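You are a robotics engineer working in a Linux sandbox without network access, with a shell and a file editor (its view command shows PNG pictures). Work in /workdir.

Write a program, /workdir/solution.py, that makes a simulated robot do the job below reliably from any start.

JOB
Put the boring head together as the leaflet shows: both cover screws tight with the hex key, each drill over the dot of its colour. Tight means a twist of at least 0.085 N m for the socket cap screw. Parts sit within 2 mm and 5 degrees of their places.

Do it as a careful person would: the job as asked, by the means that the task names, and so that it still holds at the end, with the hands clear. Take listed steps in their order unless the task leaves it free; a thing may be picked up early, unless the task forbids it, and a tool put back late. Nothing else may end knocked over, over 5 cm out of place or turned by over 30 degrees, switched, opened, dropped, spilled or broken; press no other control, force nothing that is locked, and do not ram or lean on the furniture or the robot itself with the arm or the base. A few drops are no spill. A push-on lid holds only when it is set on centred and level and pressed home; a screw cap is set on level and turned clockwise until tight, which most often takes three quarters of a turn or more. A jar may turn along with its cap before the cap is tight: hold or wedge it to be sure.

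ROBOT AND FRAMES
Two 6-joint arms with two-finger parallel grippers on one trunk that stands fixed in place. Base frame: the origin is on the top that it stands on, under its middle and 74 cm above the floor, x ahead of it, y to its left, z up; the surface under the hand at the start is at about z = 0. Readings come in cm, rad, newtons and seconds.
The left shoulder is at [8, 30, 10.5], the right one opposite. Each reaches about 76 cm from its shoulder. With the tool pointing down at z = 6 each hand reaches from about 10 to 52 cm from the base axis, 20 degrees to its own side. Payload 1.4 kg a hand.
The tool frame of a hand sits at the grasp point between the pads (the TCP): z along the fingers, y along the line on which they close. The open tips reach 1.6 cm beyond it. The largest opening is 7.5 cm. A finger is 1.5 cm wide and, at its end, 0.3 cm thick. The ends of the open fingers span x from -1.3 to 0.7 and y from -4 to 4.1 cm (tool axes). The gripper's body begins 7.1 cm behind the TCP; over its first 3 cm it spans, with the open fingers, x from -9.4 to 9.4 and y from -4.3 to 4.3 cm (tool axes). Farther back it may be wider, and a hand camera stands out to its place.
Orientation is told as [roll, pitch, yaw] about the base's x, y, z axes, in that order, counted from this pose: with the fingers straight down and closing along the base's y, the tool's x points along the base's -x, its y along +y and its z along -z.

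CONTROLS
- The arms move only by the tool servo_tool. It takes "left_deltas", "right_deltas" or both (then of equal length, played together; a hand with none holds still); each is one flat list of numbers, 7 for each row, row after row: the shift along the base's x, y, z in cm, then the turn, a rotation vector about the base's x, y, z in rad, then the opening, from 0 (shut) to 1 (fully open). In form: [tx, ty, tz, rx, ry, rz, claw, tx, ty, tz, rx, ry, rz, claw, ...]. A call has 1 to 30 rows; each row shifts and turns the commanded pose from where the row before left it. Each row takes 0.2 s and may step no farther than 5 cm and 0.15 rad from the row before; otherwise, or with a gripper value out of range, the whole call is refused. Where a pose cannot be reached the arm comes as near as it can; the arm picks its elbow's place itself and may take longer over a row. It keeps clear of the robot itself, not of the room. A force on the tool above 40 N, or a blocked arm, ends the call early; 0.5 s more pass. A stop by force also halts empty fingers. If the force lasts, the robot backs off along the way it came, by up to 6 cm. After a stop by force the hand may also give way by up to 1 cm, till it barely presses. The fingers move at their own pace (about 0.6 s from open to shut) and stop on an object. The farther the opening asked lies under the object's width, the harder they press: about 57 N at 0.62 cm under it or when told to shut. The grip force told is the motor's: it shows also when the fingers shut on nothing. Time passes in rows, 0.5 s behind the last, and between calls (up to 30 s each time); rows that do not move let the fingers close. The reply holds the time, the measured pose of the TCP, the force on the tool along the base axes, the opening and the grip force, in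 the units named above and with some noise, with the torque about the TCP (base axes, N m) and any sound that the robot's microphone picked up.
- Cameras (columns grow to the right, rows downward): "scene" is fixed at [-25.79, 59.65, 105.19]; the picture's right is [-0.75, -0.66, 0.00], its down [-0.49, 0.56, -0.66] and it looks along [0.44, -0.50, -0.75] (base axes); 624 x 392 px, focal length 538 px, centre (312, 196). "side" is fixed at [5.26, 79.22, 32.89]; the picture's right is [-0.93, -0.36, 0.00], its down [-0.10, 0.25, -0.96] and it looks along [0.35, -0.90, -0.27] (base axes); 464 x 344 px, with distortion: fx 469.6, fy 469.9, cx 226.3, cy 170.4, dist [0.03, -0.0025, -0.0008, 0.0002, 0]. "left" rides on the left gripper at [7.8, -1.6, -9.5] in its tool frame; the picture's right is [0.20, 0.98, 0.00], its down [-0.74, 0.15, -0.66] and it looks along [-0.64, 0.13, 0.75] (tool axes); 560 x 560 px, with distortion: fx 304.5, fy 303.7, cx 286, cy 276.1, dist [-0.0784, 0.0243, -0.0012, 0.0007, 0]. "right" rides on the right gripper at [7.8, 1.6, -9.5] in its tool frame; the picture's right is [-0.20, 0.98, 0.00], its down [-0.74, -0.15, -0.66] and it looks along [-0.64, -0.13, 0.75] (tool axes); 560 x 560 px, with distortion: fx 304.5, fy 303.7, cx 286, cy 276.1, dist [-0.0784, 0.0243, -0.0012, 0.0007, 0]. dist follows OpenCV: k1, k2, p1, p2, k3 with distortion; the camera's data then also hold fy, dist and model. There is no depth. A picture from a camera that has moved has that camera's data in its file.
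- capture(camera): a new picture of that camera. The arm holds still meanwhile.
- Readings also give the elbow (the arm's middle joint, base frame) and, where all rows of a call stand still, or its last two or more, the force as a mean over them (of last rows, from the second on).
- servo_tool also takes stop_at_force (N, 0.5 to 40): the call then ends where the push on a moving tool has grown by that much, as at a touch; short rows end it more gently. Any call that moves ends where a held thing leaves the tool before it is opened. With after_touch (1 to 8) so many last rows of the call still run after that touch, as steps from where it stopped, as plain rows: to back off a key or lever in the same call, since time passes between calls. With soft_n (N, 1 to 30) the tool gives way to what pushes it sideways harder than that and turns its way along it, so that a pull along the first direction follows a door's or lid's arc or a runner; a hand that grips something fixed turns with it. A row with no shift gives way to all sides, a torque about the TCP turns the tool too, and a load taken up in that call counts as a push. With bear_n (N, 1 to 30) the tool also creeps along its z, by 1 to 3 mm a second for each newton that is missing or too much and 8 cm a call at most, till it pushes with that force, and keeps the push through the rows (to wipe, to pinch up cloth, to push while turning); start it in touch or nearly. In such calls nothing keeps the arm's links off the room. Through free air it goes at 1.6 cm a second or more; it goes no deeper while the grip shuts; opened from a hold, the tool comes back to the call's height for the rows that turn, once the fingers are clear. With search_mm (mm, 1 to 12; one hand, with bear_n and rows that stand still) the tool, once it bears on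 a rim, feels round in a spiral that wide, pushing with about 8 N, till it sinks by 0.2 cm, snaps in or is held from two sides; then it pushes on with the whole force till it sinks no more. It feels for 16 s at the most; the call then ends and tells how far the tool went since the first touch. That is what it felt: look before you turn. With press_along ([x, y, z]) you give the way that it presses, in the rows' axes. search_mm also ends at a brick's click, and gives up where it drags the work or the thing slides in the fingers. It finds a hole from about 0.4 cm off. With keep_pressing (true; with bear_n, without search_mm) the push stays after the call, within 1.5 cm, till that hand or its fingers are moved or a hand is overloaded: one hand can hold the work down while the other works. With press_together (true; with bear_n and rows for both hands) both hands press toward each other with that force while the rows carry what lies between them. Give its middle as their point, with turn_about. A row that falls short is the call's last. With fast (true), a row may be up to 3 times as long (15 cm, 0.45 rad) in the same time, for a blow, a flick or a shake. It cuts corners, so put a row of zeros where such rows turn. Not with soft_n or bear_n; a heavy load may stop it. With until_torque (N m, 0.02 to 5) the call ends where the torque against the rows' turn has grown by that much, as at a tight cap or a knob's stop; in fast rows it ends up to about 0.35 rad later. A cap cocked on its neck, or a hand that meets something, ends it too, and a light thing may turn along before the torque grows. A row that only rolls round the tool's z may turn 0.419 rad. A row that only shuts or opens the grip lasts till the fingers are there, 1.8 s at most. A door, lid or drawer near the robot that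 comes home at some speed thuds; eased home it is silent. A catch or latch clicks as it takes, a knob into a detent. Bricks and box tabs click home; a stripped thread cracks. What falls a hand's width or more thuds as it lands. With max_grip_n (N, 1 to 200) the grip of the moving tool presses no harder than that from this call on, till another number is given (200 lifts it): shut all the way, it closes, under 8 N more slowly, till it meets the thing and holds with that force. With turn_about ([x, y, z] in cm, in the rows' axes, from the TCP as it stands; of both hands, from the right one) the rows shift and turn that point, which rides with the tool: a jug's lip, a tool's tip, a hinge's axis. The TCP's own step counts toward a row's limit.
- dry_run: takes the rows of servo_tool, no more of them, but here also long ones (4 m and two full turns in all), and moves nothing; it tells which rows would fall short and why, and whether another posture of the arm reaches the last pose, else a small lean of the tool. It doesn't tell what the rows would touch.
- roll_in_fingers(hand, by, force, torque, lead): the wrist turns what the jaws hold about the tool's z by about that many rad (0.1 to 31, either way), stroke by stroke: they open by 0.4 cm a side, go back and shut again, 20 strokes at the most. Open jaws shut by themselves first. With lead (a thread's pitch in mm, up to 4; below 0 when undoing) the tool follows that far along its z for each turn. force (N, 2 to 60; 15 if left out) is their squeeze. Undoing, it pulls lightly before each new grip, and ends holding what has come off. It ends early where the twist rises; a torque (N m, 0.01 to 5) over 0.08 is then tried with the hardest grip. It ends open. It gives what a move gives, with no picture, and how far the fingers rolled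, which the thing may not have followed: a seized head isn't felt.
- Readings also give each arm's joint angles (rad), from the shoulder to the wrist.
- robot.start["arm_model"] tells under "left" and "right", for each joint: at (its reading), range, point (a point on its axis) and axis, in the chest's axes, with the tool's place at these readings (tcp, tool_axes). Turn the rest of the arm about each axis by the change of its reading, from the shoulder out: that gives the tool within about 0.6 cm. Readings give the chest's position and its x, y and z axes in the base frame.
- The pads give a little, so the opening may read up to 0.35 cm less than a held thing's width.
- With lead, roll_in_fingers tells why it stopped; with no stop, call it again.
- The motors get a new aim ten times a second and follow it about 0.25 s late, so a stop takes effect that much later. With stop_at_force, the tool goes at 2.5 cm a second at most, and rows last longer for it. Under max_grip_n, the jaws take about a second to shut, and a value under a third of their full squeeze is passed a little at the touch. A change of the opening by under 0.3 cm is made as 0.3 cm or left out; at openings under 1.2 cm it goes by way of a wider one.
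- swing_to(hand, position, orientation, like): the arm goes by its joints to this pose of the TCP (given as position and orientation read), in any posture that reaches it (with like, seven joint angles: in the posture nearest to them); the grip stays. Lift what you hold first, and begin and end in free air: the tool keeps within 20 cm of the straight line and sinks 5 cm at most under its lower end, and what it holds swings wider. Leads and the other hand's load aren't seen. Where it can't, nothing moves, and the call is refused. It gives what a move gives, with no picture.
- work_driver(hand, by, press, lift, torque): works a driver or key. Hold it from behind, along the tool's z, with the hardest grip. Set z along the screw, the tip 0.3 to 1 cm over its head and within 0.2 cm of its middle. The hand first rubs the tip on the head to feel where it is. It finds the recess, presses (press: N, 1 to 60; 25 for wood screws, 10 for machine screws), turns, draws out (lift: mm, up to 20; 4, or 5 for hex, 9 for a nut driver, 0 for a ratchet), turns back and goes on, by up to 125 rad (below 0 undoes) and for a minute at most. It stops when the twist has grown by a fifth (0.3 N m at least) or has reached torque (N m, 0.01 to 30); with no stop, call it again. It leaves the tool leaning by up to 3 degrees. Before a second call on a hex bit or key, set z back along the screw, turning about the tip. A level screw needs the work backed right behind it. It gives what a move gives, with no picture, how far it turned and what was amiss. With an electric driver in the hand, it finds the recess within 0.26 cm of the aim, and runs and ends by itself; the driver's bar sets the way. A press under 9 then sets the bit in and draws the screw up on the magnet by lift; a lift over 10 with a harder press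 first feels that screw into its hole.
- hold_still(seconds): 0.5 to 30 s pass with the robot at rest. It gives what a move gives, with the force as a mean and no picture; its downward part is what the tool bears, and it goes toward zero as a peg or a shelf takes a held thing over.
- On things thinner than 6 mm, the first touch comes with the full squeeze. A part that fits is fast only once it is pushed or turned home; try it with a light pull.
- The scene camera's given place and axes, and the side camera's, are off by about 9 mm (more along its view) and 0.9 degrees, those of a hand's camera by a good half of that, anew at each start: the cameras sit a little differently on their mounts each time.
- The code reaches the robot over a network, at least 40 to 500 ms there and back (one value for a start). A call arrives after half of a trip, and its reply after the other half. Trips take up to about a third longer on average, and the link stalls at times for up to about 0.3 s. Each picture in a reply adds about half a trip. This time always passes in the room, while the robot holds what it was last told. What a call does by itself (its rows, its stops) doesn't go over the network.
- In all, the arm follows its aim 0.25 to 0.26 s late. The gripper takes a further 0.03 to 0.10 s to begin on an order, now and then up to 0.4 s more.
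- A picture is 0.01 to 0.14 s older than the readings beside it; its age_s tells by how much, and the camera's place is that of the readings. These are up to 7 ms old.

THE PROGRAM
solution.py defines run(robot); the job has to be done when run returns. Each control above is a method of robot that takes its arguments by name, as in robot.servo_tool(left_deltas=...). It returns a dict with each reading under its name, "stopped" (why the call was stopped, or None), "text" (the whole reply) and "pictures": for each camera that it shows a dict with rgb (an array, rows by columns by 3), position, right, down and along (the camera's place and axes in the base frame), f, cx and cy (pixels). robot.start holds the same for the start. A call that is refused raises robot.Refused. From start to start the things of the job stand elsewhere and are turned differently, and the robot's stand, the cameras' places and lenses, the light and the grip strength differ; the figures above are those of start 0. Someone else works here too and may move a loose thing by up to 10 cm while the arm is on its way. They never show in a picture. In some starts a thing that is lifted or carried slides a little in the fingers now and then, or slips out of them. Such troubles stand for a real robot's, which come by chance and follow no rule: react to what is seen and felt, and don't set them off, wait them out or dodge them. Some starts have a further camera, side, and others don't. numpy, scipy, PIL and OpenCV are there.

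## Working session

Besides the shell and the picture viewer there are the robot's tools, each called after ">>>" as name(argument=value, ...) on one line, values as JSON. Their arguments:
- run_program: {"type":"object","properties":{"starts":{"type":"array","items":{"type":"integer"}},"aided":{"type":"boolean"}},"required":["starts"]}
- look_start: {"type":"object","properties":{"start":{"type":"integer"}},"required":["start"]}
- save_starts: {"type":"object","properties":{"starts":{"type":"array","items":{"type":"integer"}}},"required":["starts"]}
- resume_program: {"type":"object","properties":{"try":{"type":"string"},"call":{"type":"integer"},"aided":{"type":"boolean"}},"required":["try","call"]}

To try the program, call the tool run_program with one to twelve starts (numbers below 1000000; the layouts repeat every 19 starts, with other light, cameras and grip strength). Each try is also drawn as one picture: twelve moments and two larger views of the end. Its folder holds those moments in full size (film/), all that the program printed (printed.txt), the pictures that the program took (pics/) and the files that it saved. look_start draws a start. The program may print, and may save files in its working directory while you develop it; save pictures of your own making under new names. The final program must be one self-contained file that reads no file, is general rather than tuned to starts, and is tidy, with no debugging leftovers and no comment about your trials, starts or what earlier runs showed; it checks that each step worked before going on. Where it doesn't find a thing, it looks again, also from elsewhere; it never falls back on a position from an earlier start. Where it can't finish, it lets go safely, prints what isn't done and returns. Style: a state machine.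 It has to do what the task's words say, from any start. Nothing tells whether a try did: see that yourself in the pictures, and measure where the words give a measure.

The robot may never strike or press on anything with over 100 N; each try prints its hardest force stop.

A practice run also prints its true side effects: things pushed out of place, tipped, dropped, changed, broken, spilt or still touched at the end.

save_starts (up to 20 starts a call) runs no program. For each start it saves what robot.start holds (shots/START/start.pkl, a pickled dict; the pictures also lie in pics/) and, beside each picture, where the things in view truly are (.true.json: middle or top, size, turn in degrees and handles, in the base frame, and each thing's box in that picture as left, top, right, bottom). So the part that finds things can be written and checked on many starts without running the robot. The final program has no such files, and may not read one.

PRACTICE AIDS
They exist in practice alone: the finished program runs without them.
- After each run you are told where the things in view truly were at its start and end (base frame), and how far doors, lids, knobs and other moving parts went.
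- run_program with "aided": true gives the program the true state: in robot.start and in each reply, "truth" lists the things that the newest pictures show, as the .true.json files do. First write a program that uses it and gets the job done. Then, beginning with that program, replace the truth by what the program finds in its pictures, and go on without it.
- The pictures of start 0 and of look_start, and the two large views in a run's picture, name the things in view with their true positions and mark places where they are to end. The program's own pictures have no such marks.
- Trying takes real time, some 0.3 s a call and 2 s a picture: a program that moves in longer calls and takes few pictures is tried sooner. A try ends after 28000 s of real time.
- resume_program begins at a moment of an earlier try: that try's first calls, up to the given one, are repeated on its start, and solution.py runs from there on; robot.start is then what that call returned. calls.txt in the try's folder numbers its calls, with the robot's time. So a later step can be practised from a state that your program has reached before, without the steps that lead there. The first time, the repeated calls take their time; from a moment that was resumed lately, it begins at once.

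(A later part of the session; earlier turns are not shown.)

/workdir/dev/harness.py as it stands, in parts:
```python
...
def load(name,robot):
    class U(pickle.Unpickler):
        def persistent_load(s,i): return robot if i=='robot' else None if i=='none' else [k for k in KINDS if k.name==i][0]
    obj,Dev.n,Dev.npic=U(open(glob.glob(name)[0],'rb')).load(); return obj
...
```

```bash
cd /workdir; cat src/g_bench.py; cat dev/core.py dev/harness.py dev/e1.py dev/stock.py dev/ov.py
```

```text
# ---------------------------------------------------------------------------
# The bench: what is known of the things on it, kept up to date from every picture
# ---------------------------------------------------------------------------

SEARCH_X, SEARCH_Y = (-28.0, 24.0), (-54.0, 52.0)
PARKED = {"left": np.array([1.15, -0.1, 1.75, 1.1, 0.0, 0.0]), "right": np.array([-1.15, -0.1, 1.75, 1.1, 0.0, 0.0])}
LOOKOUTS = ((13, 17, 0.0), (20, 20, 0.25), (29, 19, 0.35), (27, 15, 0.0), (38, 15, 0.25), (46, 15, 0.45))   # reach, height and lean of the tool


def is_searched(places):
    """Whether places lie on the part of the table around the mat, and not behind the leaflet."""
    x, y = places[..., 0], places[..., 1]
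    return (x > SEARCH_X[0]) & (x < np.where(abs(y) < 24, 17, SEARCH_X[1])) & (y > SEARCH_Y[0]) & (y < SEARCH_Y[1])


def locate_kit(data):
    """The kit's frame in the base frame, from a picture of a fixed camera, or None."""
    picture, cell, materials = Picture(data), 0.5, (MAT, WOOD, GREEN)
    ground = np.moveaxis(np.mgrid[-25:100:cell, -90:90:cell, 1.5:2], 0, -1)[:, :, 0]
    pixels = picture.project(ground)
    seen = np.dstack([(picture.rate(pixels, m) > 0.3) & picture.shows(pixels, 0) for m in materials]).astype(np.float32)
    plan = np.moveaxis(np.mgrid[-24:24:cell, -50:50:cell, -999:-998], 0, -1)[:, :, 0]
    expected = KIT.materials[KIT.cast(1000 * UP, unit(plan.reshape(-1, 3)))[1]].reshape(plan.shape[:2])
    template = np.dstack([np.where(expected == m, 3.0 if m == GREEN else 1.0, -0.7) for m in materials]).astype(np.float32)
    middle, best = (plan.shape[1] / 2, plan.shape[0] / 2), (-math.inf, None)
    for yaw in np.arange(-0.45, 0.46, 0.05):
        turned = cv2.warpAffine(template, cv2.getRotationMatrix2D(middle, math.degrees(yaw), 1), plan.shape[1::-1])
        _, score, _, (col, row) = cv2.minMaxLoc(cv2.matchTemplate(seen, turned, cv2.TM_CCORR))
        best = max(best, (score, shift(*(ground[row, col] - plan[0, 0])[:2]) @ rz(yaw)), key=lambda pair: pair[0])
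    T = best[1]
    fit = fit_edges(KIT, T, spreads((1, 1, 0.6), (0.01, 0.01, 0.03)), T[:3, 3], [picture], COVER.shape.placed(T @ COVER_STRIPS), (5, 3, 2, 1))
    return shift(*fit.pose[:2, 3]) @ rz(math.atan2(fit.pose[1, 0], fit.pose[0, 0])) if fit.support > 0.3 else None


def rest_freedom(T, spread=0.4):
    """How far from a guess a part at rest may be."""
    tilt = angle(T[:3, 2], UP)
    heading = rz(math.atan2(T[1, 2], T[0, 2]))
    if min(tilt, math.pi - tilt) < 0.3:
        return spreads((spread, spread, 0.08), (0.015, 0.015, 0.08))
    return spreads((spread, spread, 0.1), (0.05, 0.12, 0.25), heading)


class Spotter:
    """Finds parts in a picture where the known things don't explain its colours."""

    def __init__(self, picture, fixtures, parts):
        self.picture, self.known = picture, fixtures + parts
        backdrop = picture.likelihood[[MAT, WOOD, WHITE]].max(0) + 0.03
        self.evidence = {m: np.log((picture.likelihood[m] + 0.03) / backdrop).clip(-0.4 if m in (STEEL, HOLE) else -1.5, 1.5)
                         for m in (BRASS, RED, BLACK, YELLOW, STEEL, HOLE)}
        self.free = np.ones(picture.sight.shape, np.uint8)
        for solid in fixtures:
            if solid[3] == WOOD and solid[2].max() < BACKDROP_SIZE:
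                self.paint(Shape([solid]).outline, 0)
                self.paint(Shape([solid]).outline * (1, 1, 0) + UP * (solid[1][2, 3] + solid[2][2]), 1, 0)
        self.cover_up([solid for solid in self.known if solid[3] not in (MAT, WOOD, UNKNOWN)])
        self.free[picture.sight < FAR] = 0

    def paint(self, points, value, rim=4):
        points = points[apply(inv(self.picture.pose), points)[:, 2] > 1]
        if len(points):
            hull = cv2.convexHull(np.rint(self.picture.project(points)).astype(np.int32))
            cv2.fillConvexPoly(self.free, hull, value)
            cv2.polylines(self.free, [hull], True, 0, max(rim, 1))

    def cover_up(self, solids):
        for solid in solids:
            self.paint(Shape([solid]).outline, 0)

    def blobs(self, colour):
        """The middles and masks of the unexplained patches of a colour on the bench, the largest first."""
        mask = (self.evidence[colour] > 0.9) & (self.picture.likelihood[colour] > 0.15) & (self.free > 0)
        _, labels, stats, centres = cv2.connectedComponentsWithStats(cv2.morphologyEx(mask.astype(np.uint8), cv2.MORPH_CLOSE, np.ones((3, 3))))
        places = self.picture.on_plane(centres[1:], 3.5)
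        distances = norm(places - self.picture.eye)
        areas = stats[1:, cv2.CC_STAT_AREA] * (distances / self.picture.f) ** 2
        good = (areas > 0.25) & (areas < 30) & (distances < 55) & is_searched(places)
        return [(centres[k + 1], labels == k + 1) for k in np.argsort(-areas * good)[:12] if good[k]]

    def guesses(self, kind, pixel):
        """The poses at rest in which a part would show its colour at a pixel."""
        coloured = kind.shape.frames[kind.shape.materials[:-1] == kind.colour, :3, 3].mean(0)
        for tilt in kind.tilts:
            upright = kind.resting(tilt, 0, (0, 0, 0))
            place = self.picture.on_plane(pixel, apply(upright, coloured)[2] + MAT_TOP)
            for level in {round(ground_under(place + step), 1) for step in 0.7 * np.vstack([np.eye(3)[:2], -np.eye(3)[:2]])}:
                for heading in np.arange(0, 2 * math.pi, math.pi / 8) if 0 < tilt < math.pi else (0.0,):
                    mark = apply(rz(heading) @ upright, coloured)
                    yield shift_by(self.picture.on_plane(pixel, mark[2] + level) - mark) @ rz(heading) @ upright

    def rate(self, kind, T, play):
        """How much of the picture a part explains at the best of a few small shifts, and that pose.

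        It is 0 unless the part shows its colour and what is around it doesn't.
        """
        picture, shape = self.picture, Shape(kind.shape.placed(T))
        pixels = picture.project(apply(T, kind.shape.outline))
        if picture.shows(pixels, FAR / 2).mean() < 0.8:
            return 0.0, T
        spacing = max(1.2, math.sqrt(np.prod(np.ptp(pixels, axis=0)) / 400))
        low, high = pixels.min(0) - 4 * spacing, pixels.max(0) + 4 * spacing
        grid = np.moveaxis(np.mgrid[low[0]:high[0]:spacing, low[1]:high[1]:spacing], 0, -1)
        materials = shape.materials[shape.cast(picture.eye, picture.rays(grid.reshape(-1, 2)))[1]].reshape(grid.shape[:2])
        inside = (materials != UNKNOWN).astype(np.uint8)
        around = grid[cv2.dilate(inside, np.ones((7, 7))) > cv2.dilate(inside, np.ones((3, 3)))]
        grid, materials = grid[inside > 0], materials[inside > 0]
        shifts = np.mgrid[-3:4, -3:4, 0:1].reshape(3, -1).T * play / 3
        moves = picture.project(apply(T, kind.middle) + shifts) - picture.project(apply(T, kind.middle))
        votes = np.zeros((len(moves), len(grid)))
        for material in set(materials):
            where = picture.index(grid[materials == material] + moves[:, None])
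            votes[:, materials == material] = self.evidence[material][where] * self.free[where]
        best, where = votes.sum(1).argmax(), picture.index(around + moves[votes.sum(1).argmax()])
        shown = votes[best, materials == kind.colour].sum() > 0.45 * (materials == kind.colour).sum()
        alone = (self.evidence[kind.colour][where] > 0.3)[self.free[where] > 0].sum() < 0.2 * self.free[where].sum()
        return shown * alone * votes[best].sum() * spacing ** 2, shift_by(shifts[best]) @ T

    def confirm(self, rated, spread):
        """The part whose edges and colours fit best, out of rows of score, pose and kind; or None."""
        best, best_merit = None, 0
        top = sorted(rated, key=lambda row: -row[0])[:4]
        for score, T, kind in top:
            if score > 0.75 * top[0][0] > 0:
                fit = fit_edges(kind.shape, T, rest_freedom(T, spread), apply(T, kind.middle), [self.picture], self.known, (3, 1.5, 1))
                merit = fit.support * score * (1.15 if abs(angle(fit.pose[:3, 2], UP) - kind.tilts[0]) < 0.3 else 1)
                has_room = spread < 0.2 or Shape(self.known).distance(apply(fit.pose, kind.shape.outline), 1).min() > -0.25
                if fit.support > 0.63 and fit.count >= 20 and fit.strain < 4 and has_room and merit > best_merit:
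                    best, best_merit = Part(kind, fit.pose, seen_from=norm(apply(fit.pose, kind.middle) - self.picture.eye)), merit
        if best:
            self.known = self.known + best.solids
            self.cover_up(best.solids)
        return best

    def parts(self):
        kinds = [kind for kind in KINDS if kind is not COVER]
        found = [self.confirm([(*self.rate(kind, T, 0.15), kind)], 0.1) for kind in kinds for T in kind.sockets
                 if norm(T[:3, 3] - self.picture.eye) < 50 and abs(Shape(self.known).distance(apply(T, kind.middle + UP * 0.7), 1)) > 0.5]
        for colour in (BRASS, YELLOW, RED, BLACK):
            for pixel, patch in self.blobs(colour):
                if self.free[patch].mean() > 0.5:
                    found.append(self.confirm([(*self.rate(kind, T, 0.3 * kind.width + 0.2), kind) for kind in kinds if kind.colour == colour
                                               for T in self.guesses(kind, pixel)], 0.25))
        return [part for part in found if part]


class Bench:
    def __init__(self, robot, kit_in_base):
        self.hands = [Hand(robot, name, kit_in_base) for name in ("left", "right")]
        self.fixtures = KIT.solids + LEAFLET + Shape(ROBOT_FEET).placed(inv(kit_in_base))
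        self.parts = [Part(COVER, COVER_STRIPS)]
        self.redness = np.zeros(len(DOTS))
        self.surveyed = False
        self.cells = np.mgrid[SEARCH_X[0]:SEARCH_X[1]:2, SEARCH_Y[0]:SEARCH_Y[1]:2].reshape(2, -1).T
        self.cells = np.c_[self.cells, [ground_under(cell) + 0.4 for cell in self.cells]]
        off_mat = np.maximum(abs(self.cells[:, :2] - (0, np.mean(MAT_Y))) - (MAT_X[1], np.ptp(MAT_Y) / 2), 0)
        self.interest = np.exp(-norm(off_mat) / 4) * is_searched(self.cells) * np.where(self.cells[:, 2] > 1.5, 0.4, 1)
        self.interest *= Shape(self.fixtures + self.solids()).distance(self.cells + UP * 0.6, 1) > 0
        self.unseen = self.interest.copy()

    def solids(self, without=None):
        return [solid for part in self.parts if part is not without for solid in part.solids]

    def room(self, without=None):
        """Everything that a hand has to keep off. Loose parts get a skin, as they tip over at a touch."""
        solids = self.fixtures + ([] if self.surveyed else [box((-20, 17), (-45, 45), (0, 10.5), UNKNOWN)])
        for part in self.parts:
            if part is not without:
                solids += [(is_round, frame, size + (0 if part.seated else 0.25), material)
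                           for is_round, frame, size, material in part.solids if size.min() > 0.02]
        return Shape(solids)

    def travel(self, hand, goal, without=None):
        """Takes a hand to joint angles by a clear way, after parking the other one."""
        for other in self.hands:
            if other is not hand and abs(other.joints - PARKED[other.name]).max() > 0.15:
                self.follow(other, find_route(self.room(), other, PARKED[other.name]))
        self.follow(hand, find_route(self.room(without), hand, goal))

    def follow(self, hand, path):
        """The last stretch is a call of its own where it leads close to things: it starts from where the arm truly got."""
        gone = sweep(path)
        tight = clearance(self.room(), hand, path[-1:], hand.balls())[0] < BERTH
        for leg in np.split(path[1:], [np.searchsorted(gone[1:], gone[-1] - 3.5)] if tight else []):
            if len(leg) and hand.drive(leg):
                raise Trouble(f"the {hand.name} hand met something on its way")

    def look(self, hand):
        """Takes a picture, finds the camera's pose from the kit, and what the hand holds in it."""
        picture = hand.capture()
        calibration = hand.calibration
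        picture.pose = hand.pose @ calibration.mount
        covariance = calibration.uncertainty(hand.joints, hand.ways)
        doubt = math.sqrt(np.trace(covariance[3:, 3:])) * picture.f
        others = self.fixtures[len(KIT.solids):] + self.solids()
        if hand.held:
            others += hand.held.kind.shape.placed(hand.pose @ hand.held.pose)
        if doubt > 6:
            T = fit_colours(KIT, np.eye(4), np.linalg.cholesky(covariance), picture.eye, picture, others)
            picture.pose = inv(T) @ picture.pose
        fit = fit_edges(KIT, np.eye(4), 2.5 * np.linalg.cholesky(covariance), picture.eye, [picture], others, (6, 3, 2, 1) if doubt > 2 else (2.5, 1.5, 1))
        picture.trusted = doubt < 4
        if fit.support > 0.55 and fit.count > (300 if doubt > 6 else 60):
            picture.pose, picture.trusted = inv(fit.pose) @ picture.pose, True
            calibration.learn(hand.joints, hand.ways, picture.pose, fit.covariance)
        else:
            picture.pose = hand.pose @ calibration.mount
        return picture

    def take_stock(self, picture):
        """Follows the loose parts that a picture should show, forgets those that are gone and adds new ones."""
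        if not picture.trusted:
            return
        doubted = {}
        for part in [part for part in self.parts if not part.seated]:
            distance = norm(part.middle - picture.eye)
            fit = fit_edges(part.kind.shape, part.pose, rest_freedom(part.pose), part.middle, [picture],
                            self.fixtures + self.solids(part), (4, 2, 1))
            if fit.count >= 20 and fit.support > 0.63 and distance < part.seen_from * 1.1:
                part.pose, part.seen_from = fit.pose, distance
            elif fit.count >= 20 and fit.support < 0.63:
                doubted[part] = fit.support < 0.45 and fit.count >= 35 and distance < 40
        sure = [solid for part in self.parts if part not in doubted or part.kind is COVER for solid in part.solids]
        for found in Spotter(picture, self.fixtures, sure).parts():
            same = [part for part in doubted if part.kind.colour == found.kind.colour and norm(part.middle - found.middle) < 2.2]
            if all(doubted[part] or found.seen_from < 1.3 * part.seen_from for part in same):
                doubted.update((part, True) for part in same)
                self.parts.append(found)
        for part in [part for part, gone in doubted.items() if gone]:
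            self.parts.remove(part)
        scene = Shape(self.fixtures + self.solids())
        clear = self.in_sight(picture, scene, self.cells)
        framed = picture.shows(picture.project(self.cells), FAR / 2)
        self.unseen *= 1 - np.where(clear, 0.85, 0.3 * framed) * self.view_quality(picture, self.cells)
        clear = self.in_sight(picture, scene, DOTS) & (unit(picture.eye - DOTS)[:, 0] < -0.25)
        pixels = picture.project(DOTS[clear])
        self.redness[clear] += picture.rate(pixels, RED) - picture.rate(pixels, BLACK)

    @staticmethod
    def in_sight(picture, scene, points):
        distance = norm(points - picture.eye)
        return picture.shows(picture.project(points), distance) & (scene.cast(picture.eye, unit(points - picture.eye))[0] > distance - 0.1)

    @staticmethod
    def view_quality(picture, points):
        toward = picture.eye - points
        return np.interp(norm(toward), (35, 55), (1, 0)) * np.interp(unit(toward)[:, 2], (0.35, 0.6), (0, 1))

    def best_lookout(self, sample):
        """The hand and the joint angles from which most of what is still unseen shows, for the least travel."""
        room, best = self.room(), (0.0, None, None)
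        cells, unseen = self.cells[self.unseen > 0.01], self.unseen[self.unseen > 0.01]
        for hand in self.hands:
            poses = np.array([rz(azimuth) @ shift(reach, 0, height - 10.5) @ ry(-lean) @ rz(roll) @ DOWN for reach, height, lean in LOOKOUTS
                              for azimuth in np.arange(-1.2, 1.21, 0.3) for roll in (-0.7, 0, 0.7)])
            joints = inverse(poses)
            joints = joints[(joint_margin(joints) > JOINT_RESERVE) & (clearance(room, hand, joints, hand.balls()) >= BERTH - 0.2)]
            sample.pose = hand.calibration.mount
            for q, T in zip(joints, hand.calibration.tool(joints)):
                sample.pose = T @ hand.calibration.mount
                gain = unseen @ (self.view_quality(sample, cells) * sample.shows(sample.project(cells), FAR / 2))
                best = max(best, (gain * (abs(q - hand.joints).max() > 0.2) / (3 + abs(q - hand.joints).max()), hand, q), key=lambda row: row[0])
        return best


import glob,pickle,sys,os,time
for _f in sorted(glob.glob('/workdir/src/[a-y]_*.py')):
    exec(compile(open(_f).read(),_f,'exec'),globals())
np.set_printoptions(precision=2,suppress=True,linewidth=170)
cv2.setNumThreads(1)
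from mont import mont
ORIG={0:(37.5,-5),3:(32.5,5),18:(32.5,5),4:(32.5,-10),5:(37.5,0),7:(32.5,-5),9:(37.5,10),10:(32.5,10),13:(32.5,10),15:(32.5,10),16:(37.5,-5)}
def overlay(pic,fits,scale=1,crop=None):
    im=cv2.resize((255*(pic.rgb[:,:,::-1]/255)**0.75).astype(np.uint8),None,fx=scale,fy=scale,interpolation=cv2.INTER_CUBIC)
    for fit in fits:
        if not hasattr(fit,'marks'): mark(fit)
        for p,px,s in fit.marks:
            if p!=id(pic): continue
            for q,w in zip(px,s):
                c=tuple(np.rint((q+0.5)*scale-0.5).astype(int)); cv2.circle(im,c,0 if scale<3 else 1,(0,255,0) if w>0.4 else (0,0,255),-1)
    if crop is not None: x0,y0,x1,y1=[int(max(0,c)*scale) for c in crop]; im=im[y0:y1,x0:x1]
    return im
def mark(fit): fit.marks=[(id(m.picture),m.picture.project(apply(fit.pose,m.points)),m.pull(fit.pose,0.7)[1]) for m in fit.matches]
def ph(T):
    "place, tilt, heading"
    return f"[{T[0,3]:.2f} {T[1,3]:.2f} {T[2,3]:.2f}] t{math.degrees(angle(T[:3,2],UP)):.1f} h{math.degrees(math.atan2(T[1,2],T[0,2])):.0f}"
def dd(A,B):
    d=difference(A,B); return f"{d[:3]} {np.degrees(d[3:]).round(1)}"
import core, traceback
from core import *
class Dev:
    n=0; npic=0; pic=None; fits=[]; out='.'; t=0; draw=True; verbose=True; file=sys.stdout
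class Recorder:
    def __init__(s,robot):
        s._r=robot; s.start=robot.start; s.Refused=robot.Refused; s._f=open('calls.pkl','wb'); s._dump('start',{},robot.start)
    def _dump(s,name,kw,r):
        r=dict(r); r['pictures']={k:{**v,'rgb':cv2.imencode('.png',v['rgb'])[1]} for k,v in (r.get('pictures') or {}).items()}
        pickle.dump((name,kw,r),s._f); s._f.flush()
    def __getattr__(s,name):
        def call(**kw):
            r=getattr(s._r,name)(**kw); s._dump(name,kw,r); after(name,kw,r); return r
        return call
def after(name,kw,r):
    Dev.n+=1; Dev.t=r.get('time_s',Dev.t)
    ex=[l for l in r.get('text','').split('\n') if ('reach' in l or 'short' in l or 'would meet' in l or 'sound' in l)]
    if ex or r.get('stopped'): dbg(f'  !! {name}',r.get('stopped'),[e[:200] for e in ex])
def dbg(*a):
    if Dev.verbose: print(f'#{Dev.n} p{Dev.npic} {Dev.t:.0f}s',*a,flush=True,file=Dev.file)
def records(run):
    f=open(glob.glob(f'/workdir/runs/{run}*/calls.pkl')[0],'rb')
    while True:
        try: name,kw,r=pickle.load(f)
        except EOFError: return
        for v in r['pictures'].values(): v['rgb']=cv2.imdecode(v['rgb'],1)
        yield name,kw,r
class End(BaseException): pass
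class Replayer:
    class Refused(Exception): pass
    def __init__(s,run,skip=0):
        s._g=records(run); s.start=next(s._g)[2]
        for _ in range(skip): next(s._g)
    def __getattr__(s,name):
        def call(**kw):
            try: n,k,r=next(s._g)
            except StopIteration: raise End('log ends')
            if n!=name: raise End(f'diverged at {Dev.n}: {n} recorded, {name} called')
            after(name,kw,r); return r
        return call
def flush():
    if Dev.pic is not None and Dev.draw:
        os.makedirs(Dev.out+'/ov',exist_ok=True); cv2.imwrite(f'{Dev.out}/ov/{Dev.npic:03d}.jpg',overlay(Dev.pic,Dev.fits,2,(20,20,600,430)),[cv2.IMWRITE_JPEG_QUALITY,88])
    Dev.pic=None; Dev.fits=[]
_fe=core.fit_edges
def fe(shape,*a,**k):
    f=_fe(shape,*a,**k)
    if Dev.draw: mark(f); Dev.fits.append(f)
    f.shape=shape; Dev.last=f; return f
core.fit_edges=fit_edges=fe
_cap=Hand.capture
def cap(self):
    flush(); Dev.npic+=1; Dev.pic=_cap(self); return Dev.pic
Hand.capture=cap
_learn=Calibration.learn
def learn(self,q,ways,camera,cov):
    T=self.tool(q,ways); Dev.innov=dd(camera@inv(self.mount),T)+f' s{Dev.last.support:.2f} n{Dev.last.count}'; _learn(self,q,ways,camera,cov)
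Calibration.learn=learn
_look=Bench.look
def look(self,hand,*a,**k):
    Dev.innov=None; p=_look(self,hand,*a,**k)
    if Dev.verbose>1 or Dev.innov is None: dbg('look',hand.name,Dev.innov or f'no kit fit s{Dev.last.support:.2f} n{Dev.last.count}')
    return p
Bench.look=look
def save(obj,name):
    import io
    class P(pickle.Pickler):
        def persistent_id(s,o):
            if isinstance(o,(Recorder,Replayer)): return 'robot'
            if isinstance(o,Kind): return o.name
            if isinstance(o,(Picture,Fit)): return 'none'
    with open(name,'wb') as f: P(f).dump((obj,Dev.n,Dev.npic))
def load(name,robot):
    class U(pickle.Unpickler):
        def persistent_load(s,i): return robot if i=='robot' else None if i=='none' else [k for k in KINDS if k.name==i][0]
    obj,Dev.n,Dev.npic=U(open(glob.glob(name)[0],'rb')).load(); return obj
def launch(robot,main):
    t=time.time(); Dev.file=open('log.txt','w')
    try: main(Recorder(robot))
    except Exception: traceback.print_exc(file=sys.stdout)
    flush(); print(f'real {time.time()-t:.0f}s cpu {time.process_time():.0f}s calls {Dev.n} pics {Dev.npic}')
def replay(run,main,skip=0):
    Dev.out='/workdir/v'
    try: main(Replayer(run,skip))
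    except End as e: print(e)
    flush()
from harness import *
def survey(robot):
    b=Bench(robot,locate_kit(robot.start['pictures']['scene']))
    sample=Picture(robot.start['pictures']['left']); sample.pose=b.hands[0].calibration.mount; hide_behind_gripper(sample,7.5)
    for k in range(20):
        gain,hand,q=b.best_lookout(sample)
        b.travel(hand,q); p=b.look(hand); b.take_stock(p)
        n=[sum(p.kind is k for p in b.parts) for k in KINDS]
        if Dev.verbose>1: dbg(f'gain {gain:.1f}',q,n)
        if all(a>=k.count for a,k in zip(n,KINDS)) and all(len(h.calibration.sights)>=3 for h in b.hands): break
    b.surveyed=True
    return b
def main(robot):
    Dev.verbose=2
    b=survey(robot)
    save(b,'bench.pkl'); print(Dev.n,b.redness)
    for p in b.parts: print(p.kind.name,p.middle,ph(p.pose),round(p.seen_from))
if __name__=='__main__': replay(sys.argv[1],main)
from harness import *
run=sys.argv[1]; show=[int(a) for a in sys.argv[2].split(',')] if len(sys.argv)>2 else []
Dev.out='/workdir/v'; g=records(run)
class R:
    start=next(g)[2]
    def capture(camera): return R.pic
b=Bench(R,locate_kit(R.start['pictures']['scene']))
for name,kw,r in g:
    if name!='capture':
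        for h in b.hands: h.note(r)
        continue
    R.pic=r; h=[h for h in b.hands if h.name==kw['camera']][0]; p=b.look(h); old=list(b.parts); t=time.time(); k=len(Dev.fits); b.take_stock(p)
    if Dev.npic in show: print([(f.support.__round__(2),f.count,round(float(f.strain),1),f.pose[:2,3]) for f in Dev.fits[k:] if f.count])
    s=''.join(f' +{q.kind.name}{q.middle.round(1)}t{math.degrees(angle(q.pose[:3,2],UP)):.0f}' for q in b.parts if q not in old)+''.join(f' -{q.kind.name}{q.middle.round(1)}' for q in old if q not in b.parts)
    if s: print(Dev.npic,f'{time.time()-t:.1f}s',s)
    if Dev.npic>=(int(sys.argv[3]) if len(sys.argv)>3 else 20): break
flush(); print([sum(p.kind is k for p in b.parts) for k in KINDS])
import sys,glob,cv2
from mont import mont
run=sys.argv[1]; d='/workdir/v' if run=='v' else glob.glob(f'/workdir/runs/{run}*')[0]
idx=[int(a) for a in sys.argv[2].split(',')]; cols=int(sys.argv[3]); sc=float(sys.argv[4])
ims=[cv2.imread(f'{d}/ov/{i:03d}.jpg') for i in idx]
if len(sys.argv)>5: x0,y0,x1,y1=map(int,sys.argv[5].split(',')); ims=[i[y0:y1,x0:x1] for i in ims]
mont(ims,cols,'/workdir/v/a.png',sc,idx)
```

View /workdir/start0/pics/000_scene.png

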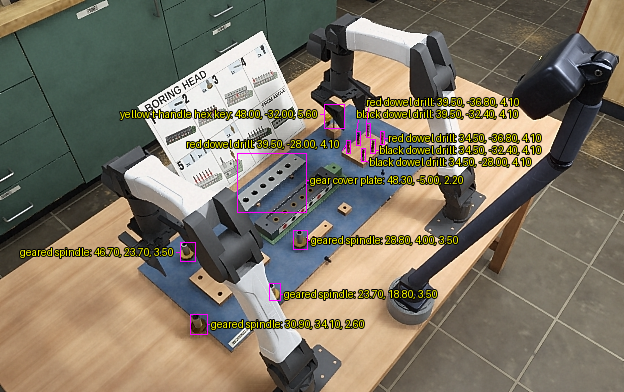

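```bash
cd /workdir; wc v/all.txt; head -c 5000 v/all.txt; ls runs; cat runs/007_start19/printed.txt | tail -30
```

```text
  323  4188 23246 v/all.txt
START 0
   black dowel drill [34.5, -32.4, 4.1] [1.0, 1.0, 5.7] -90.0 0 [1.2, 6.9] {}
   black dowel drill [34.5, -28.0, 4.1] [1.0, 1.0, 5.7] -90.0 0 [1.2, 6.9] {}
   black dowel drill [39.5, -32.4, 4.1] [1.0, 1.0, 5.7] -90.0 0 [1.2, 6.9] {}
   brass index pin [51.3, -33.5, 3.4] [1.4, 1.4, 4.9] 82.0 0 [0.9, 5.8] {}
   gear cover plate [48.3, -5.0, 2.2] [25.0, 5.4, 0.8] -89.0 0 [1.8, 2.6] {}
   geared spindle [23.7, 18.8, 3.5] [3.2, 3.2, 5.2] -110.0 0 [0.9, 6.1] {}
   geared spindle [28.8, 4.0, 3.5] [3.2, 3.2, 5.2] -7.0 0 [0.9, 6.1] {}
   geared spindle [30.9, 34.1, 2.6] [3.2, 3.2, 5.2] 104.0 0 [0.0, 5.2] {}
   geared spindle [46.7, 23.7, 3.5] [3.2, 3.2, 5.2] -168.0 0 [0.9, 6.1] {}
   geared spindle [47.9, 18.1, 3.5] [3.2, 3.2, 5.2] -51.0 0 [0.9, 6.1] {}
   geared spindle [51.9, 11.1, 3.5] [3.2, 3.2, 5.2] -155.0 0 [0.9, 6.1] {}
   red dowel drill [34.5, -36.8, 4.1] [1.0, 1.0, 5.7] -90.0 0 [1.2, 6.9] {}
   red dowel drill [39.5, -36.8, 4.1] [1.0, 1.0, 5.7] -90.0 0 [1.2, 6.9] {}
   red dowel drill [39.5, -28.0, 4.1] [1.0, 1.0, 5.7] -90.0 0 [1.2, 6.9] {}
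   socket cap screw [21.0, 2.7, 0.9] [1.0, 1.0, 2.0] -176.0 39 [-0.3, 2.1] {}
   yellow t-handle hex key [48.0, -32.0, 5.6] [7.2, 1.6, 9.0] -90.0 0 [1.1, 10.1] {}
START 1
   black dowel drill [34.5, -22.4, 4.1] [1.0, 1.0, 5.7] -90.0 0 [1.2, 6.9] {}
   black dowel drill [34.5, -18.0, 4.1] [1.0, 1.0, 5.7] -90.0 0 [1.2, 6.9] {}
   black dowel drill [39.5, -22.4, 4.1] [1.0, 1.0, 5.7] -90.0 0 [1.2, 6.9] {}
   brass index pin [51.0, -18.6, 3.4] [1.4, 1.4, 4.9] -84.0 0 [0.9, 5.8] {}
   gear cover plate [48.3, 5.0, 2.2] [25.0, 5.4, 0.8] -89.0 0 [1.8, 2.6] {}
   geared spindle [21.7, 1.5, 3.5] [3.2, 3.2, 5.2] 57.0 0 [0.9, 6.1] {}
   geared spindle [25.4, 25.1, 3.5] [3.2, 3.2, 5.2] -30.0 0 [0.9, 6.1] {}
   geared spindle [41.2, 40.4, 3.5] [3.2, 3.2, 5.2] -74.0 0 [0.9, 6.1] {}
   geared spindle [43.6, 32.2, 3.5] [3.2, 3.2, 5.2] 45.0 0 [0.9, 6.1] {}
   geared spindle [49.0, 34.8, 3.5] [3.2, 3.2, 5.2] -94.0 0 [0.9, 6.1] {}
   geared spindle [49.2, 26.2, 3.5] [3.2, 3.2, 5.2] 23.0 0 [0.9, 6.1] {}
   red dowel drill [34.5, -26.8, 4.1] [1.0, 1.0, 5.7] -90.0 0 [1.2, 6.9] {}
   red dowel drill [39.5, -26.8, 4.1] [1.0, 1.0, 5.7] -90.0 0 [1.2, 6.9] {}
   red dowel drill [39.5, -18.0, 4.1] [1.0, 1.0, 5.7] -90.0 0 [1.2, 6.9] {}
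   socket cap screw [24.1, 33.0, 1.3] [1.0, 1.0, 2.0] 137.0 80 [0.5, 2.1] {}
   socket cap screw [32.9, -12.8, 1.3] [1.0, 1.0, 2.0] 125.0 80 [0.5, 2.1] {}
START 2
   black dowel drill [34.5, -22.4, 4.1] [1.0, 1.0, 5.7] -90.0 0 [1.2, 6.9] {}
   black dowel drill [34.5, -18.0, 4.1] [1.0, 1.0, 5.7] -90.0 0 [1.2, 6.9] {}
   black dowel drill [39.5, -22.4, 4.1] [1.0, 1.0, 5.7] -90.0 0 [1.2, 6.9] {}
   brass index pin [26.4, 20.4, 3.4] [1.4, 1.4, 4.9] -5.0 0 [0.9, 5.8] {}
   gear cover plate [48.3, 5.0, 2.2] [25.0, 5.4, 0.8] -89.0 0 [1.8, 2.6] {}
   geared spindle [22.1, 2.7, 3.5] [3.2, 3.2, 5.2] -29.0 0 [0.9, 6.1] {}
   geared spindle [26.3, 16.2, 3.5] [3.2, 3.2, 5.2] -18.0 0 [0.9, 6.1] {}
   geared spindle [38.9, 41.6, 3.5] [3.2, 3.2, 5.2] 27.0 0 [0.9, 6.1] {}
   geared spindle [45.8, 36.6, 3.5] [3.2, 3.2, 5.2] -171.0 0 [0.9, 6.1] {}
   geared spindle [46.4, 20.8, 3.5] [3.2, 3.2, 5.2] 102.0 0 [0.9, 6.1] {}
   geared spindle [52.2, 29.6, 3.5] [3.2, 3.2, 5.2] 167.0 0 [0.9, 6.1] {}
   red dowel drill [34.5, -26.8, 4.1] [1.0, 1.0, 5.7] -90.0 0 [1.2, 6.9] {}
   red dowel drill [39.5, -26.8, 4.1] [1.0, 1.0, 5.7] -90.0 0 [1.2, 6.9] {}
   red dowel drill [39.5, -18.0, 4.1] [1.0, 1.0, 5.7] -90.0 0 [1.2, 6.9] {}
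   socket cap screw [24.2, 29.3, 1.3] [1.0, 1.0, 2.0] 88.0 80 [0.5, 2.1] {}
   socket cap screw [49.3, -16.3, 1.3] [1.0, 1.0, 2.0] -6.0 80 [0.5, 2.1] {}
START 3
   black dowel drill [29.5, -22.4, 4.1] [1.0, 1.0, 5.7] -90.0 0 [1.2, 6.9] {}
   black dowel drill [29.5, -18.0, 4.1] [1.0, 1.0, 5.7] -90.0 0 [1.2, 6.9] {}
   black dowel drill [34.5, -22.4, 4.1] [1.0, 1.0, 5.7] -90.0 0 [1.2, 6.9] {}
   brass index pin [17.6, 13.8, 3.4] [1.4, 1.4, 4.9] 12.0 0 [0.9, 5.8] {}
   gear cover plate [43.3, 5.0, 2.2] [25.0, 5.4, 0.8] -89.0 0 [1.8, 2.6] {}
   geared spindle [16.6, 32.3, 3.5] [3.2, 3.2, 5.2] 171.0 0 [0.9, 6.1] {}
   geared spindle [18.2, 21.3, 3.5] [3.2, 3.2, 5.2] 65.0 0 [0.9, 6.1] {}
   geared spindle [21.6, 14.2, 3.5] [3.2, 3.2, 5.2] 78.0 0 [0.9, 6.1] {}
   geared spindle [39.9, 29.7, 3.5] [3.2, 3.2, 5.2] -78.0 0 [0.9, 6.1] {}
   geared spindle [40.6, 22.2, 3.5] [3.2, 3.2, 5.2] -77.0 0 [0.9, 6.1] {}
   geared spindle [44.8, 36.0, 3.5] [3.2, 3.2, 5.2] -28.0 0 [0.9, 6.1] {}
   red dowel drill [29.5, -26.8, 4.1] [1.0, 1.0, 5.7] -90.0 0 [1.2, 6.9] {}
   red dowel drill [34.5, -26.8, 4.1] [1.0, 1.0, 5.7] -90.0 0 [1.2, 6.9] {}
   red dowel drill [34.5, -18.0, 4.1] [1.0, 1.0, 5.7] -90.0 0 [1.2, 6.9] {}
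   socket cap screw [18.6, 1.0, 1.3] [1.0, 1.0, 2.0] -141.0 80 [0.5, 2.1] {}
   socket cap screw [19.7, 3.8, 1.3] [1.0, 1.0, 2.0] 54.0 80 [0.5, 2.1] {}
START 4
   black dowel drill [29.5, -37.4, 4.1] [1.0, 1.0, 5.7] -90.0 0 [1.2, 6.9] {}
   black dowel drill [29.5, -33.0, 4.002_start13
003_start0
004_start0
005_start18
005_start3
006_start10
006_start13
006_start15
007_start19
007_start32
#35 p16 58s gain 20.5 [ 0.6   0.18  1.47  1.04 -0.   -0.  ] [6, 1, 4, 0, 3, 4, 0]
#37 p17 61s look right [-0.05  0.05  0.04] [0.  0.  0.1] s0.82 n2003
#37 p17 61s gain 32.4 [0.9  0.18 1.47 1.04 0.   0.  ] [6, 1, 4, 0, 3, 5, 0]
#39 p18 63s look right [ 0.13 -0.09  0.  ] [-0.   0.  -0.3] s0.83 n1970
#39 p18 63s gain 22.8 [0.9  0.18 1.47 1.04 0.   0.  ] [6, 1, 4, 0, 3, 5, 0]
#41 p19 66s look right [-0.01  0.02 -0.02] [-0.1 -0.   0.1] s0.81 n1715
#41 p19 66s gain 20.9 [ 0.6   0.18  1.47  1.04 -0.   -0.  ] [6, 1, 4, 0, 3, 5, 0]
#43 p20 68s look right [-0.04  0.07 -0.01] [0.  0.  0.1] s0.81 n1729
#43 p20 68s gain 22.5 [ 0.6   0.18  1.47  1.04 -0.   -0.  ] [6, 1, 4, 0, 3, 5, 0]
43 [ 13.33 -12.46  14.22 -11.65  11.9   -7.42]
cover [10.83  0.01  2.19] [10.83 0.01 1.79] t0.3 h-7 30
red drill [  2.   -31.77   4.03] [1.99 -31.77 1.18] t0.2 h-7 25
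red drill [ -3.   -31.77   4.04] [-3.00 -31.76 1.19] t0.1 h-89 23
red drill [  1.89 -22.9    4.16] [1.87 -22.87 1.31] t0.8 h-47 21
black drill [  1.89 -27.23   4.02] [1.90 -27.22 1.17] t0.2 h-131 23
black drill [ -2.95 -27.42   4.02] [-2.90 -27.46 1.17] t1.2 h137 22
black drill [ -2.98 -22.99   4.08] [-2.96 -23.00 1.23] t0.5 h150 22
screw [ -9.42 -23.76   1.81] [-8.90 -24.46 1.33] t61.5 h127 23
black drill [  0.17 -21.61   1.44] [3.01 -21.47 1.48] t90.8 h-177 23
screw [8.55 6.14 1.42] [9.46 5.74 1.48] t93.2 h156 32
spindle [-13.83  23.68   3.54] [-13.83 23.61 0.94] t1.4 h84 32
spindle [-8.66  9.07  3.4 ] [-8.64 9.00 0.80] t1.6 h102 26
spindle [-6.84 38.52  3.36] [-6.83 38.55 0.76] t0.7 h-111 28
spindle [10.44 23.13  3.44] [10.41 23.11 0.84] t0.9 h27 31
spindle [ 9.27 28.76  3.4 ] [9.26 28.75 0.80] t0.5 h30 33
screw [ 7.96 -5.11  1.7 ] [7.95 -4.12 1.53] t80.6 h-89 28
screw [-16.44   7.82   0.87] [-16.94 7.51 0.05] t35.7 h32 32
spindle [14.42 16.11  3.47] [14.42 16.11 0.87] t0.1 h154 33
black drill [ 0.06 16.9   1.42] [-2.79 16.91 1.50] t91.8 h-0 34
real 119s cpu 15s calls 43 pics 20
```

```bash
cd /workdir; cat dev/fake.py; python - <<'E'
import json,glob
d=json.load(open(sorted(glob.glob('shots/13/pics/*scene.true.json'))[0]))
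print(type(d)); 
x=d if isinstance(d,list) else d.get('things',d)
print(json.dumps(x)[:1500])
E
grep -E "START|screw|pin" v/all.txt | awk '{ $1=$1; print }' | sed 's/socket cap //; s/brass index //; s/\[1.0, 1.0, 2.0\]//; s/\[1.4, 1.4, 4.9\]//; s/ {}//' | tr '\n' '|' | sed 's/START/\nS/g' | cut -c1-220; grep -c . v/all.txt; grep spindle v/all.txt | grep -v " 0 \[0.9, 6.1\]"
```

```text
from harness import *
s=pickle.load(open('../shots/3/start.pkl','rb'))
class R: start=s
t=time.time(); b=Bench(R,locate_kit(s['pictures']['scene'])); print(time.time()-t)
sample=Picture(s['pictures']['left']); sample.pose=b.hands[0].calibration.mount; hide_behind_gripper(sample,7.5)
t=time.time(); g,h,q=b.best_lookout(sample); print(g,h.name,q,time.time()-t)
for h in b.hands:
    t=time.time(); p=find_route(b.room(),h,PARKED[h.name]); print(len(p),time.time()-t,h.calibration.tool(p[::12])[:,:3,3], clearance(b.room(),h,p[::6],h.balls()))
<class 'dict'>
[{"name": "geared spindle", "centre": [40.9, 40.4, 3.5], "size": [3.2, 3.2, 5.2], "yaw": 28.0, "tilt": 0, "foot_top_z": [0.9, 6.1], "box": [222, 96, 237, 118]}, {"name": "red dowel drill", "centre": [34.5, -13.0, 4.1], "size": [1.0, 1.0, 5.7], "yaw": -90.0, "tilt": 0, "foot_top_z": [1.2, 6.9], "box": [416, 246, 425, 263]}, {"name": "geared spindle", "centre": [40.4, 28.8, 3.5], "size": [3.2, 3.2, 5.2], "yaw": -147.0, "tilt": 0, "foot_top_z": [0.9, 6.1], "box": [259, 121, 275, 143]}, {"name": "black dowel drill", "centre": [34.5, -17.4, 4.1], "size": [1.0, 1.0, 5.7], "yaw": -90.0, "tilt": 0, "foot_top_z": [1.2, 6.9], "box": [437, 260, 447, 276]}, {"name": "geared spindle", "centre": [34.5, 28.6, 3.7], "size": [3.2, 3.2, 5.2], "yaw": -90.0, "tilt": 0, "foot_top_z": [1.1, 6.3], "box": [241, 137, 257, 159]}, {"name": "red dowel drill", "centre":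 [29.5, -21.8, 4.1], "size": [1.0, 1.0, 5.7], "yaw": -90.0, "tilt": 0, "foot_top_z": [1.2, 6.9], "box": [444, 295, 455, 311]}, {"name": "geared spindle", "centre": [20.2, 37.0, 3.5], "size": [3.2, 3.2, 5.2], "yaw": 117.0, "tilt": 0, "foot_top_z": [0.9, 6.1], "box": [162, 160, 180, 182]}, {"name": "black dowel drill", "centre": [29.5, -13.0, 4.1], "size": [1.0, 1.0, 5.7], "yaw": -90.0, "tilt": 0, "foot_top_z": [1.2, 6.9], "box": [400, 266, 409, 282]}, {"name": "geared spindle", "centre": [22.0, 26.6, 3.5], "size": [3.2, 3.2, 5.2], "yaw": -168.0, "tilt": 0, "foot_top_z": [0.9, 6.1], "box": [205, 180, 222, 203]}, {"name": "red dowel drill", "

S 0|pin [51.3, -33.5, 3.4]  82.0 0 [0.9, 5.8]|geared spindle [23.7, 18.8, 3.5] [3.2, 3.2, 5.2] -110.0 0 [0.9, 6.1]|geared spindle [28.8, 4.0, 3.5] [3.2, 3.2, 5.2] -7.0 0 [0.9, 6.1]|geared spindle [30.9, 34.1, 2.6] [3.2, 
S 1|pin [51.0, -18.6, 3.4]  -84.0 0 [0.9, 5.8]|geared spindle [21.7, 1.5, 3.5] [3.2, 3.2, 5.2] 57.0 0 [0.9, 6.1]|geared spindle [25.4, 25.1, 3.5] [3.2, 3.2, 5.2] -30.0 0 [0.9, 6.1]|geared spindle [41.2, 40.4, 3.5] [3.2, 
S 2|pin [26.4, 20.4, 3.4]  -5.0 0 [0.9, 5.8]|geared spindle [22.1, 2.7, 3.5] [3.2, 3.2, 5.2] -29.0 0 [0.9, 6.1]|geared spindle [26.3, 16.2, 3.5] [3.2, 3.2, 5.2] -18.0 0 [0.9, 6.1]|geared spindle [38.9, 41.6, 3.5] [3.2, 3
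S 3|pin [17.6, 13.8, 3.4]  12.0 0 [0.9, 5.8]|geared spindle [16.6, 32.3, 3.5] [3.2, 3.2, 5.2] 171.0 0 [0.9, 6.1]|geared spindle [18.2, 21.3, 3.5] [3.2, 3.2, 5.2] 65.0 0 [0.9, 6.1]|geared spindle [21.6, 14.2, 3.5] [3.2, 3
S 4|pin [30.5, -29.2, 3.4]  -68.0 0 [0.9, 5.8]|geared spindle [17.5, -8.0, 3.5] [3.2, 3.2, 5.2] -64.0 0 [0.9, 6.1]|geared spindle [17.5, 3.9, 3.5] [3.2, 3.2, 5.2] -92.0 0 [0.9, 6.1]|geared spindle [26.2, 24.8, 3.5] [3.2,
S 5|pin [31.4, -17.6, 3.4]  -171.0 0 [0.9, 5.8]|geared spindle [23.7, 18.2, 3.5] [3.2, 3.2, 5.2] 54.0 0 [0.9, 6.1]|geared spindle [27.4, 26.3, 3.5] [3.2, 3.2, 5.2] -143.0 0 [0.9, 6.1]|geared spindle [30.3, -12.0, 3.5] [3
S 6|pin [29.3, -25.4, 3.4]  166.0 0 [0.9, 5.8]|geared spindle [24.3, 18.8, 3.5] [3.2, 3.2, 5.2] -117.0 0 [0.9, 6.1]|geared spindle [31.9, 42.7, 3.5] [3.2, 3.2, 5.2] -39.0 0 [0.9, 6.1]|geared spindle [43.0, 43.4, 3.5] [3.
S 7|pin [37.8, -34.7, 3.4]  130.0 0 [0.9, 5.8]|geared spindle [17.6, 5.9, 3.5] [3.2, 3.2, 5.2] 55.0 0 [0.9, 6.1]|geared spindle [17.7, -3.4, 3.5] [3.2, 3.2, 5.2] -88.0 0 [0.9, 6.1]|geared spindle [40.1, 23.1, 3.5] [3.2, 
S 8|pin [29.4, 15.1, 3.4]  -174.0 0 [0.9, 5.8]|geared spindle [28.0, 29.5, 3.5] [3.2, 3.2, 5.2] -150.0 0 [0.9, 6.1]|geared spindle [29.1, 20.4, 3.5] [3.2, 3.2, 5.2] -54.0 0 [0.9, 6.1]|geared spindle [39.5, 36.0, 3.7] [3.
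S 9|pin [23.9, -20.4, 3.4]  -129.0 0 [0.9, 5.8]|geared spindle [23.8, 17.8, 3.5] [3.2, 3.2, 5.2] 103.0 0 [0.9, 6.1]|geared spindle [23.8, 34.9, 3.5] [3.2, 3.2, 5.2] 134.0 0 [0.9, 6.1]|geared spindle [32.9, 41.0, 3.7] [3.
S 10|pin [19.1, 30.4, 3.4]  -75.0 0 [0.9, 5.8]|geared spindle [18.2, 5.0, 3.5] [3.2, 3.2, 5.2] 99.0 0 [0.9, 6.1]|geared spindle [21.3, 19.5, 3.5] [3.2, 3.2, 5.2] 72.0 0 [0.9, 6.1]|geared spindle [34.9, 47.2, 3.5] [3.2, 3
S 11|pin [26.1, 24.2, 3.4]  95.0 0 [0.9, 5.8]|geared spindle [22.1, 22.0, 3.5] [3.2, 3.2, 5.2] -178.0 0 [0.9, 6.1]|geared spindle [23.9, 15.1, 3.5] [3.2, 3.2, 5.2] 118.0 0 [0.9, 6.1]|geared spindle [30.1, 13.9, 3.5] [3.2
S 12|pin [44.2, -19.2, 3.4]  -141.0 0 [0.9, 5.8]|geared spindle [22.5, 7.4, 3.5] [3.2, 3.2, 5.2] -11.0 0 [0.9, 6.1]|geared spindle [23.8, 19.7, 3.5] [3.2, 3.2, 5.2] -98.0 0 [0.9, 6.1]|geared spindle [25.8, 31.3, 3.5] [3.
S 13|pin [46.5, -14.4, 3.4]  127.0 0 [0.9, 5.8]|geared spindle [20.2, 37.0, 3.5] [3.2, 3.2, 5.2] 117.0 0 [0.9, 6.1]|geared spindle [22.0, 26.6, 3.5] [3.2, 3.2, 5.2] -168.0 0 [0.9, 6.1]|geared spindle [34.5, 28.6, 3.7] [3
S 14|pin [26.4, -30.2, 3.4]  -66.0 0 [0.9, 5.8]|geared spindle [27.1, 17.5, 3.5] [3.2, 3.2, 5.2] 77.0 0 [0.9, 6.1]|geared spindle [29.1, 26.7, 3.5] [3.2, 3.2, 5.2] 89.0 0 [0.9, 6.1]|geared spindle [40.3, 43.0, 3.5] [3.2,
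S 15|pin [48.0, -6.0, 3.4]  148.0 0 [0.9, 5.8]|geared spindle [17.7, 12.5, 3.5] [3.2, 3.2, 5.2] 179.0 0 [0.9, 6.1]|geared spindle [20.7, 35.8, 3.5] [3.2, 3.2, 5.2] 169.0 0 [0.9, 6.1]|geared spindle [23.7, 19.3, 3.5] [3.2
S 16|pin [42.4, -36.2, 3.4]  25.0 0 [0.9, 5.8]|geared spindle [24.3, 17.5, 3.5] [3.2, 3.2, 5.2] 97.0 0 [0.9, 6.1]|geared spindle [24.5, 7.5, 3.5] [3.2, 3.2, 5.2] 129.0 0 [0.9, 6.1]|geared spindle [35.9, 33.1, 3.5] [3.2, 
S 17|pin [21.9, -19.2, 3.4]  44.0 0 [0.9, 5.8]|geared spindle [22.7, 29.8, 3.5] [3.2, 3.2, 5.2] -105.0 0 [0.9, 6.1]|geared spindle [31.3, 43.4, 3.5] [3.2, 3.2, 5.2] -62.0 0 [0.9, 6.1]|geared spindle [39.5, 36.0, 3.7] [3.
S 18|pin [20.1, 18.7, 3.4]  7.0 0 [0.9, 5.8]|geared spindle [16.8, 12.2, 3.5] [3.2, 3.2, 5.2] -112.0 0 [0.9, 6.1]|geared spindle [20.1, 31.7, 3.5] [3.2, 3.2, 5.2] -56.0 0 [0.9, 6.1]|geared spindle [29.3, 44.2, 2.6] [3.2,
323
   geared spindle [30.9, 34.1, 2.6] [3.2, 3.2, 5.2] 104.0 0 [0.0, 5.2] {}
   geared spindle [39.5, 36.0, 3.7] [3.2, 3.2, 5.2] -90.0 0 [1.1, 6.3] {}
   geared spindle [32.9, 41.0, 3.7] [3.2, 3.2, 5.2] -90.0 0 [1.1, 6.3] {}
   geared spindle [39.5, 36.0, 3.7] [3.2, 3.2, 5.2] -90.0 0 [1.1, 6.3] {}
   geared spindle [39.5, 23.6, 3.7] [3.2, 3.2, 5.2] -90.0 0 [1.1, 6.3] {}
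   geared spindle [34.5, 28.6, 3.7] [3.2, 3.2, 5.2] -90.0 0 [1.1, 6.3] {}
   geared spindle [37.2, 53.5, 1.3] [3.2, 3.2, 5.2] 22.0 102 [-1.4, 4.0] {}
   geared spindle [39.5, 36.0, 3.7] [3.2, 3.2, 5.2] -90.0 0 [1.1, 6.3] {}
   geared spindle [29.3, 44.2, 2.6] [3.2, 3.2, 5.2] 18.0 0 [0.0, 5.2] {}
```

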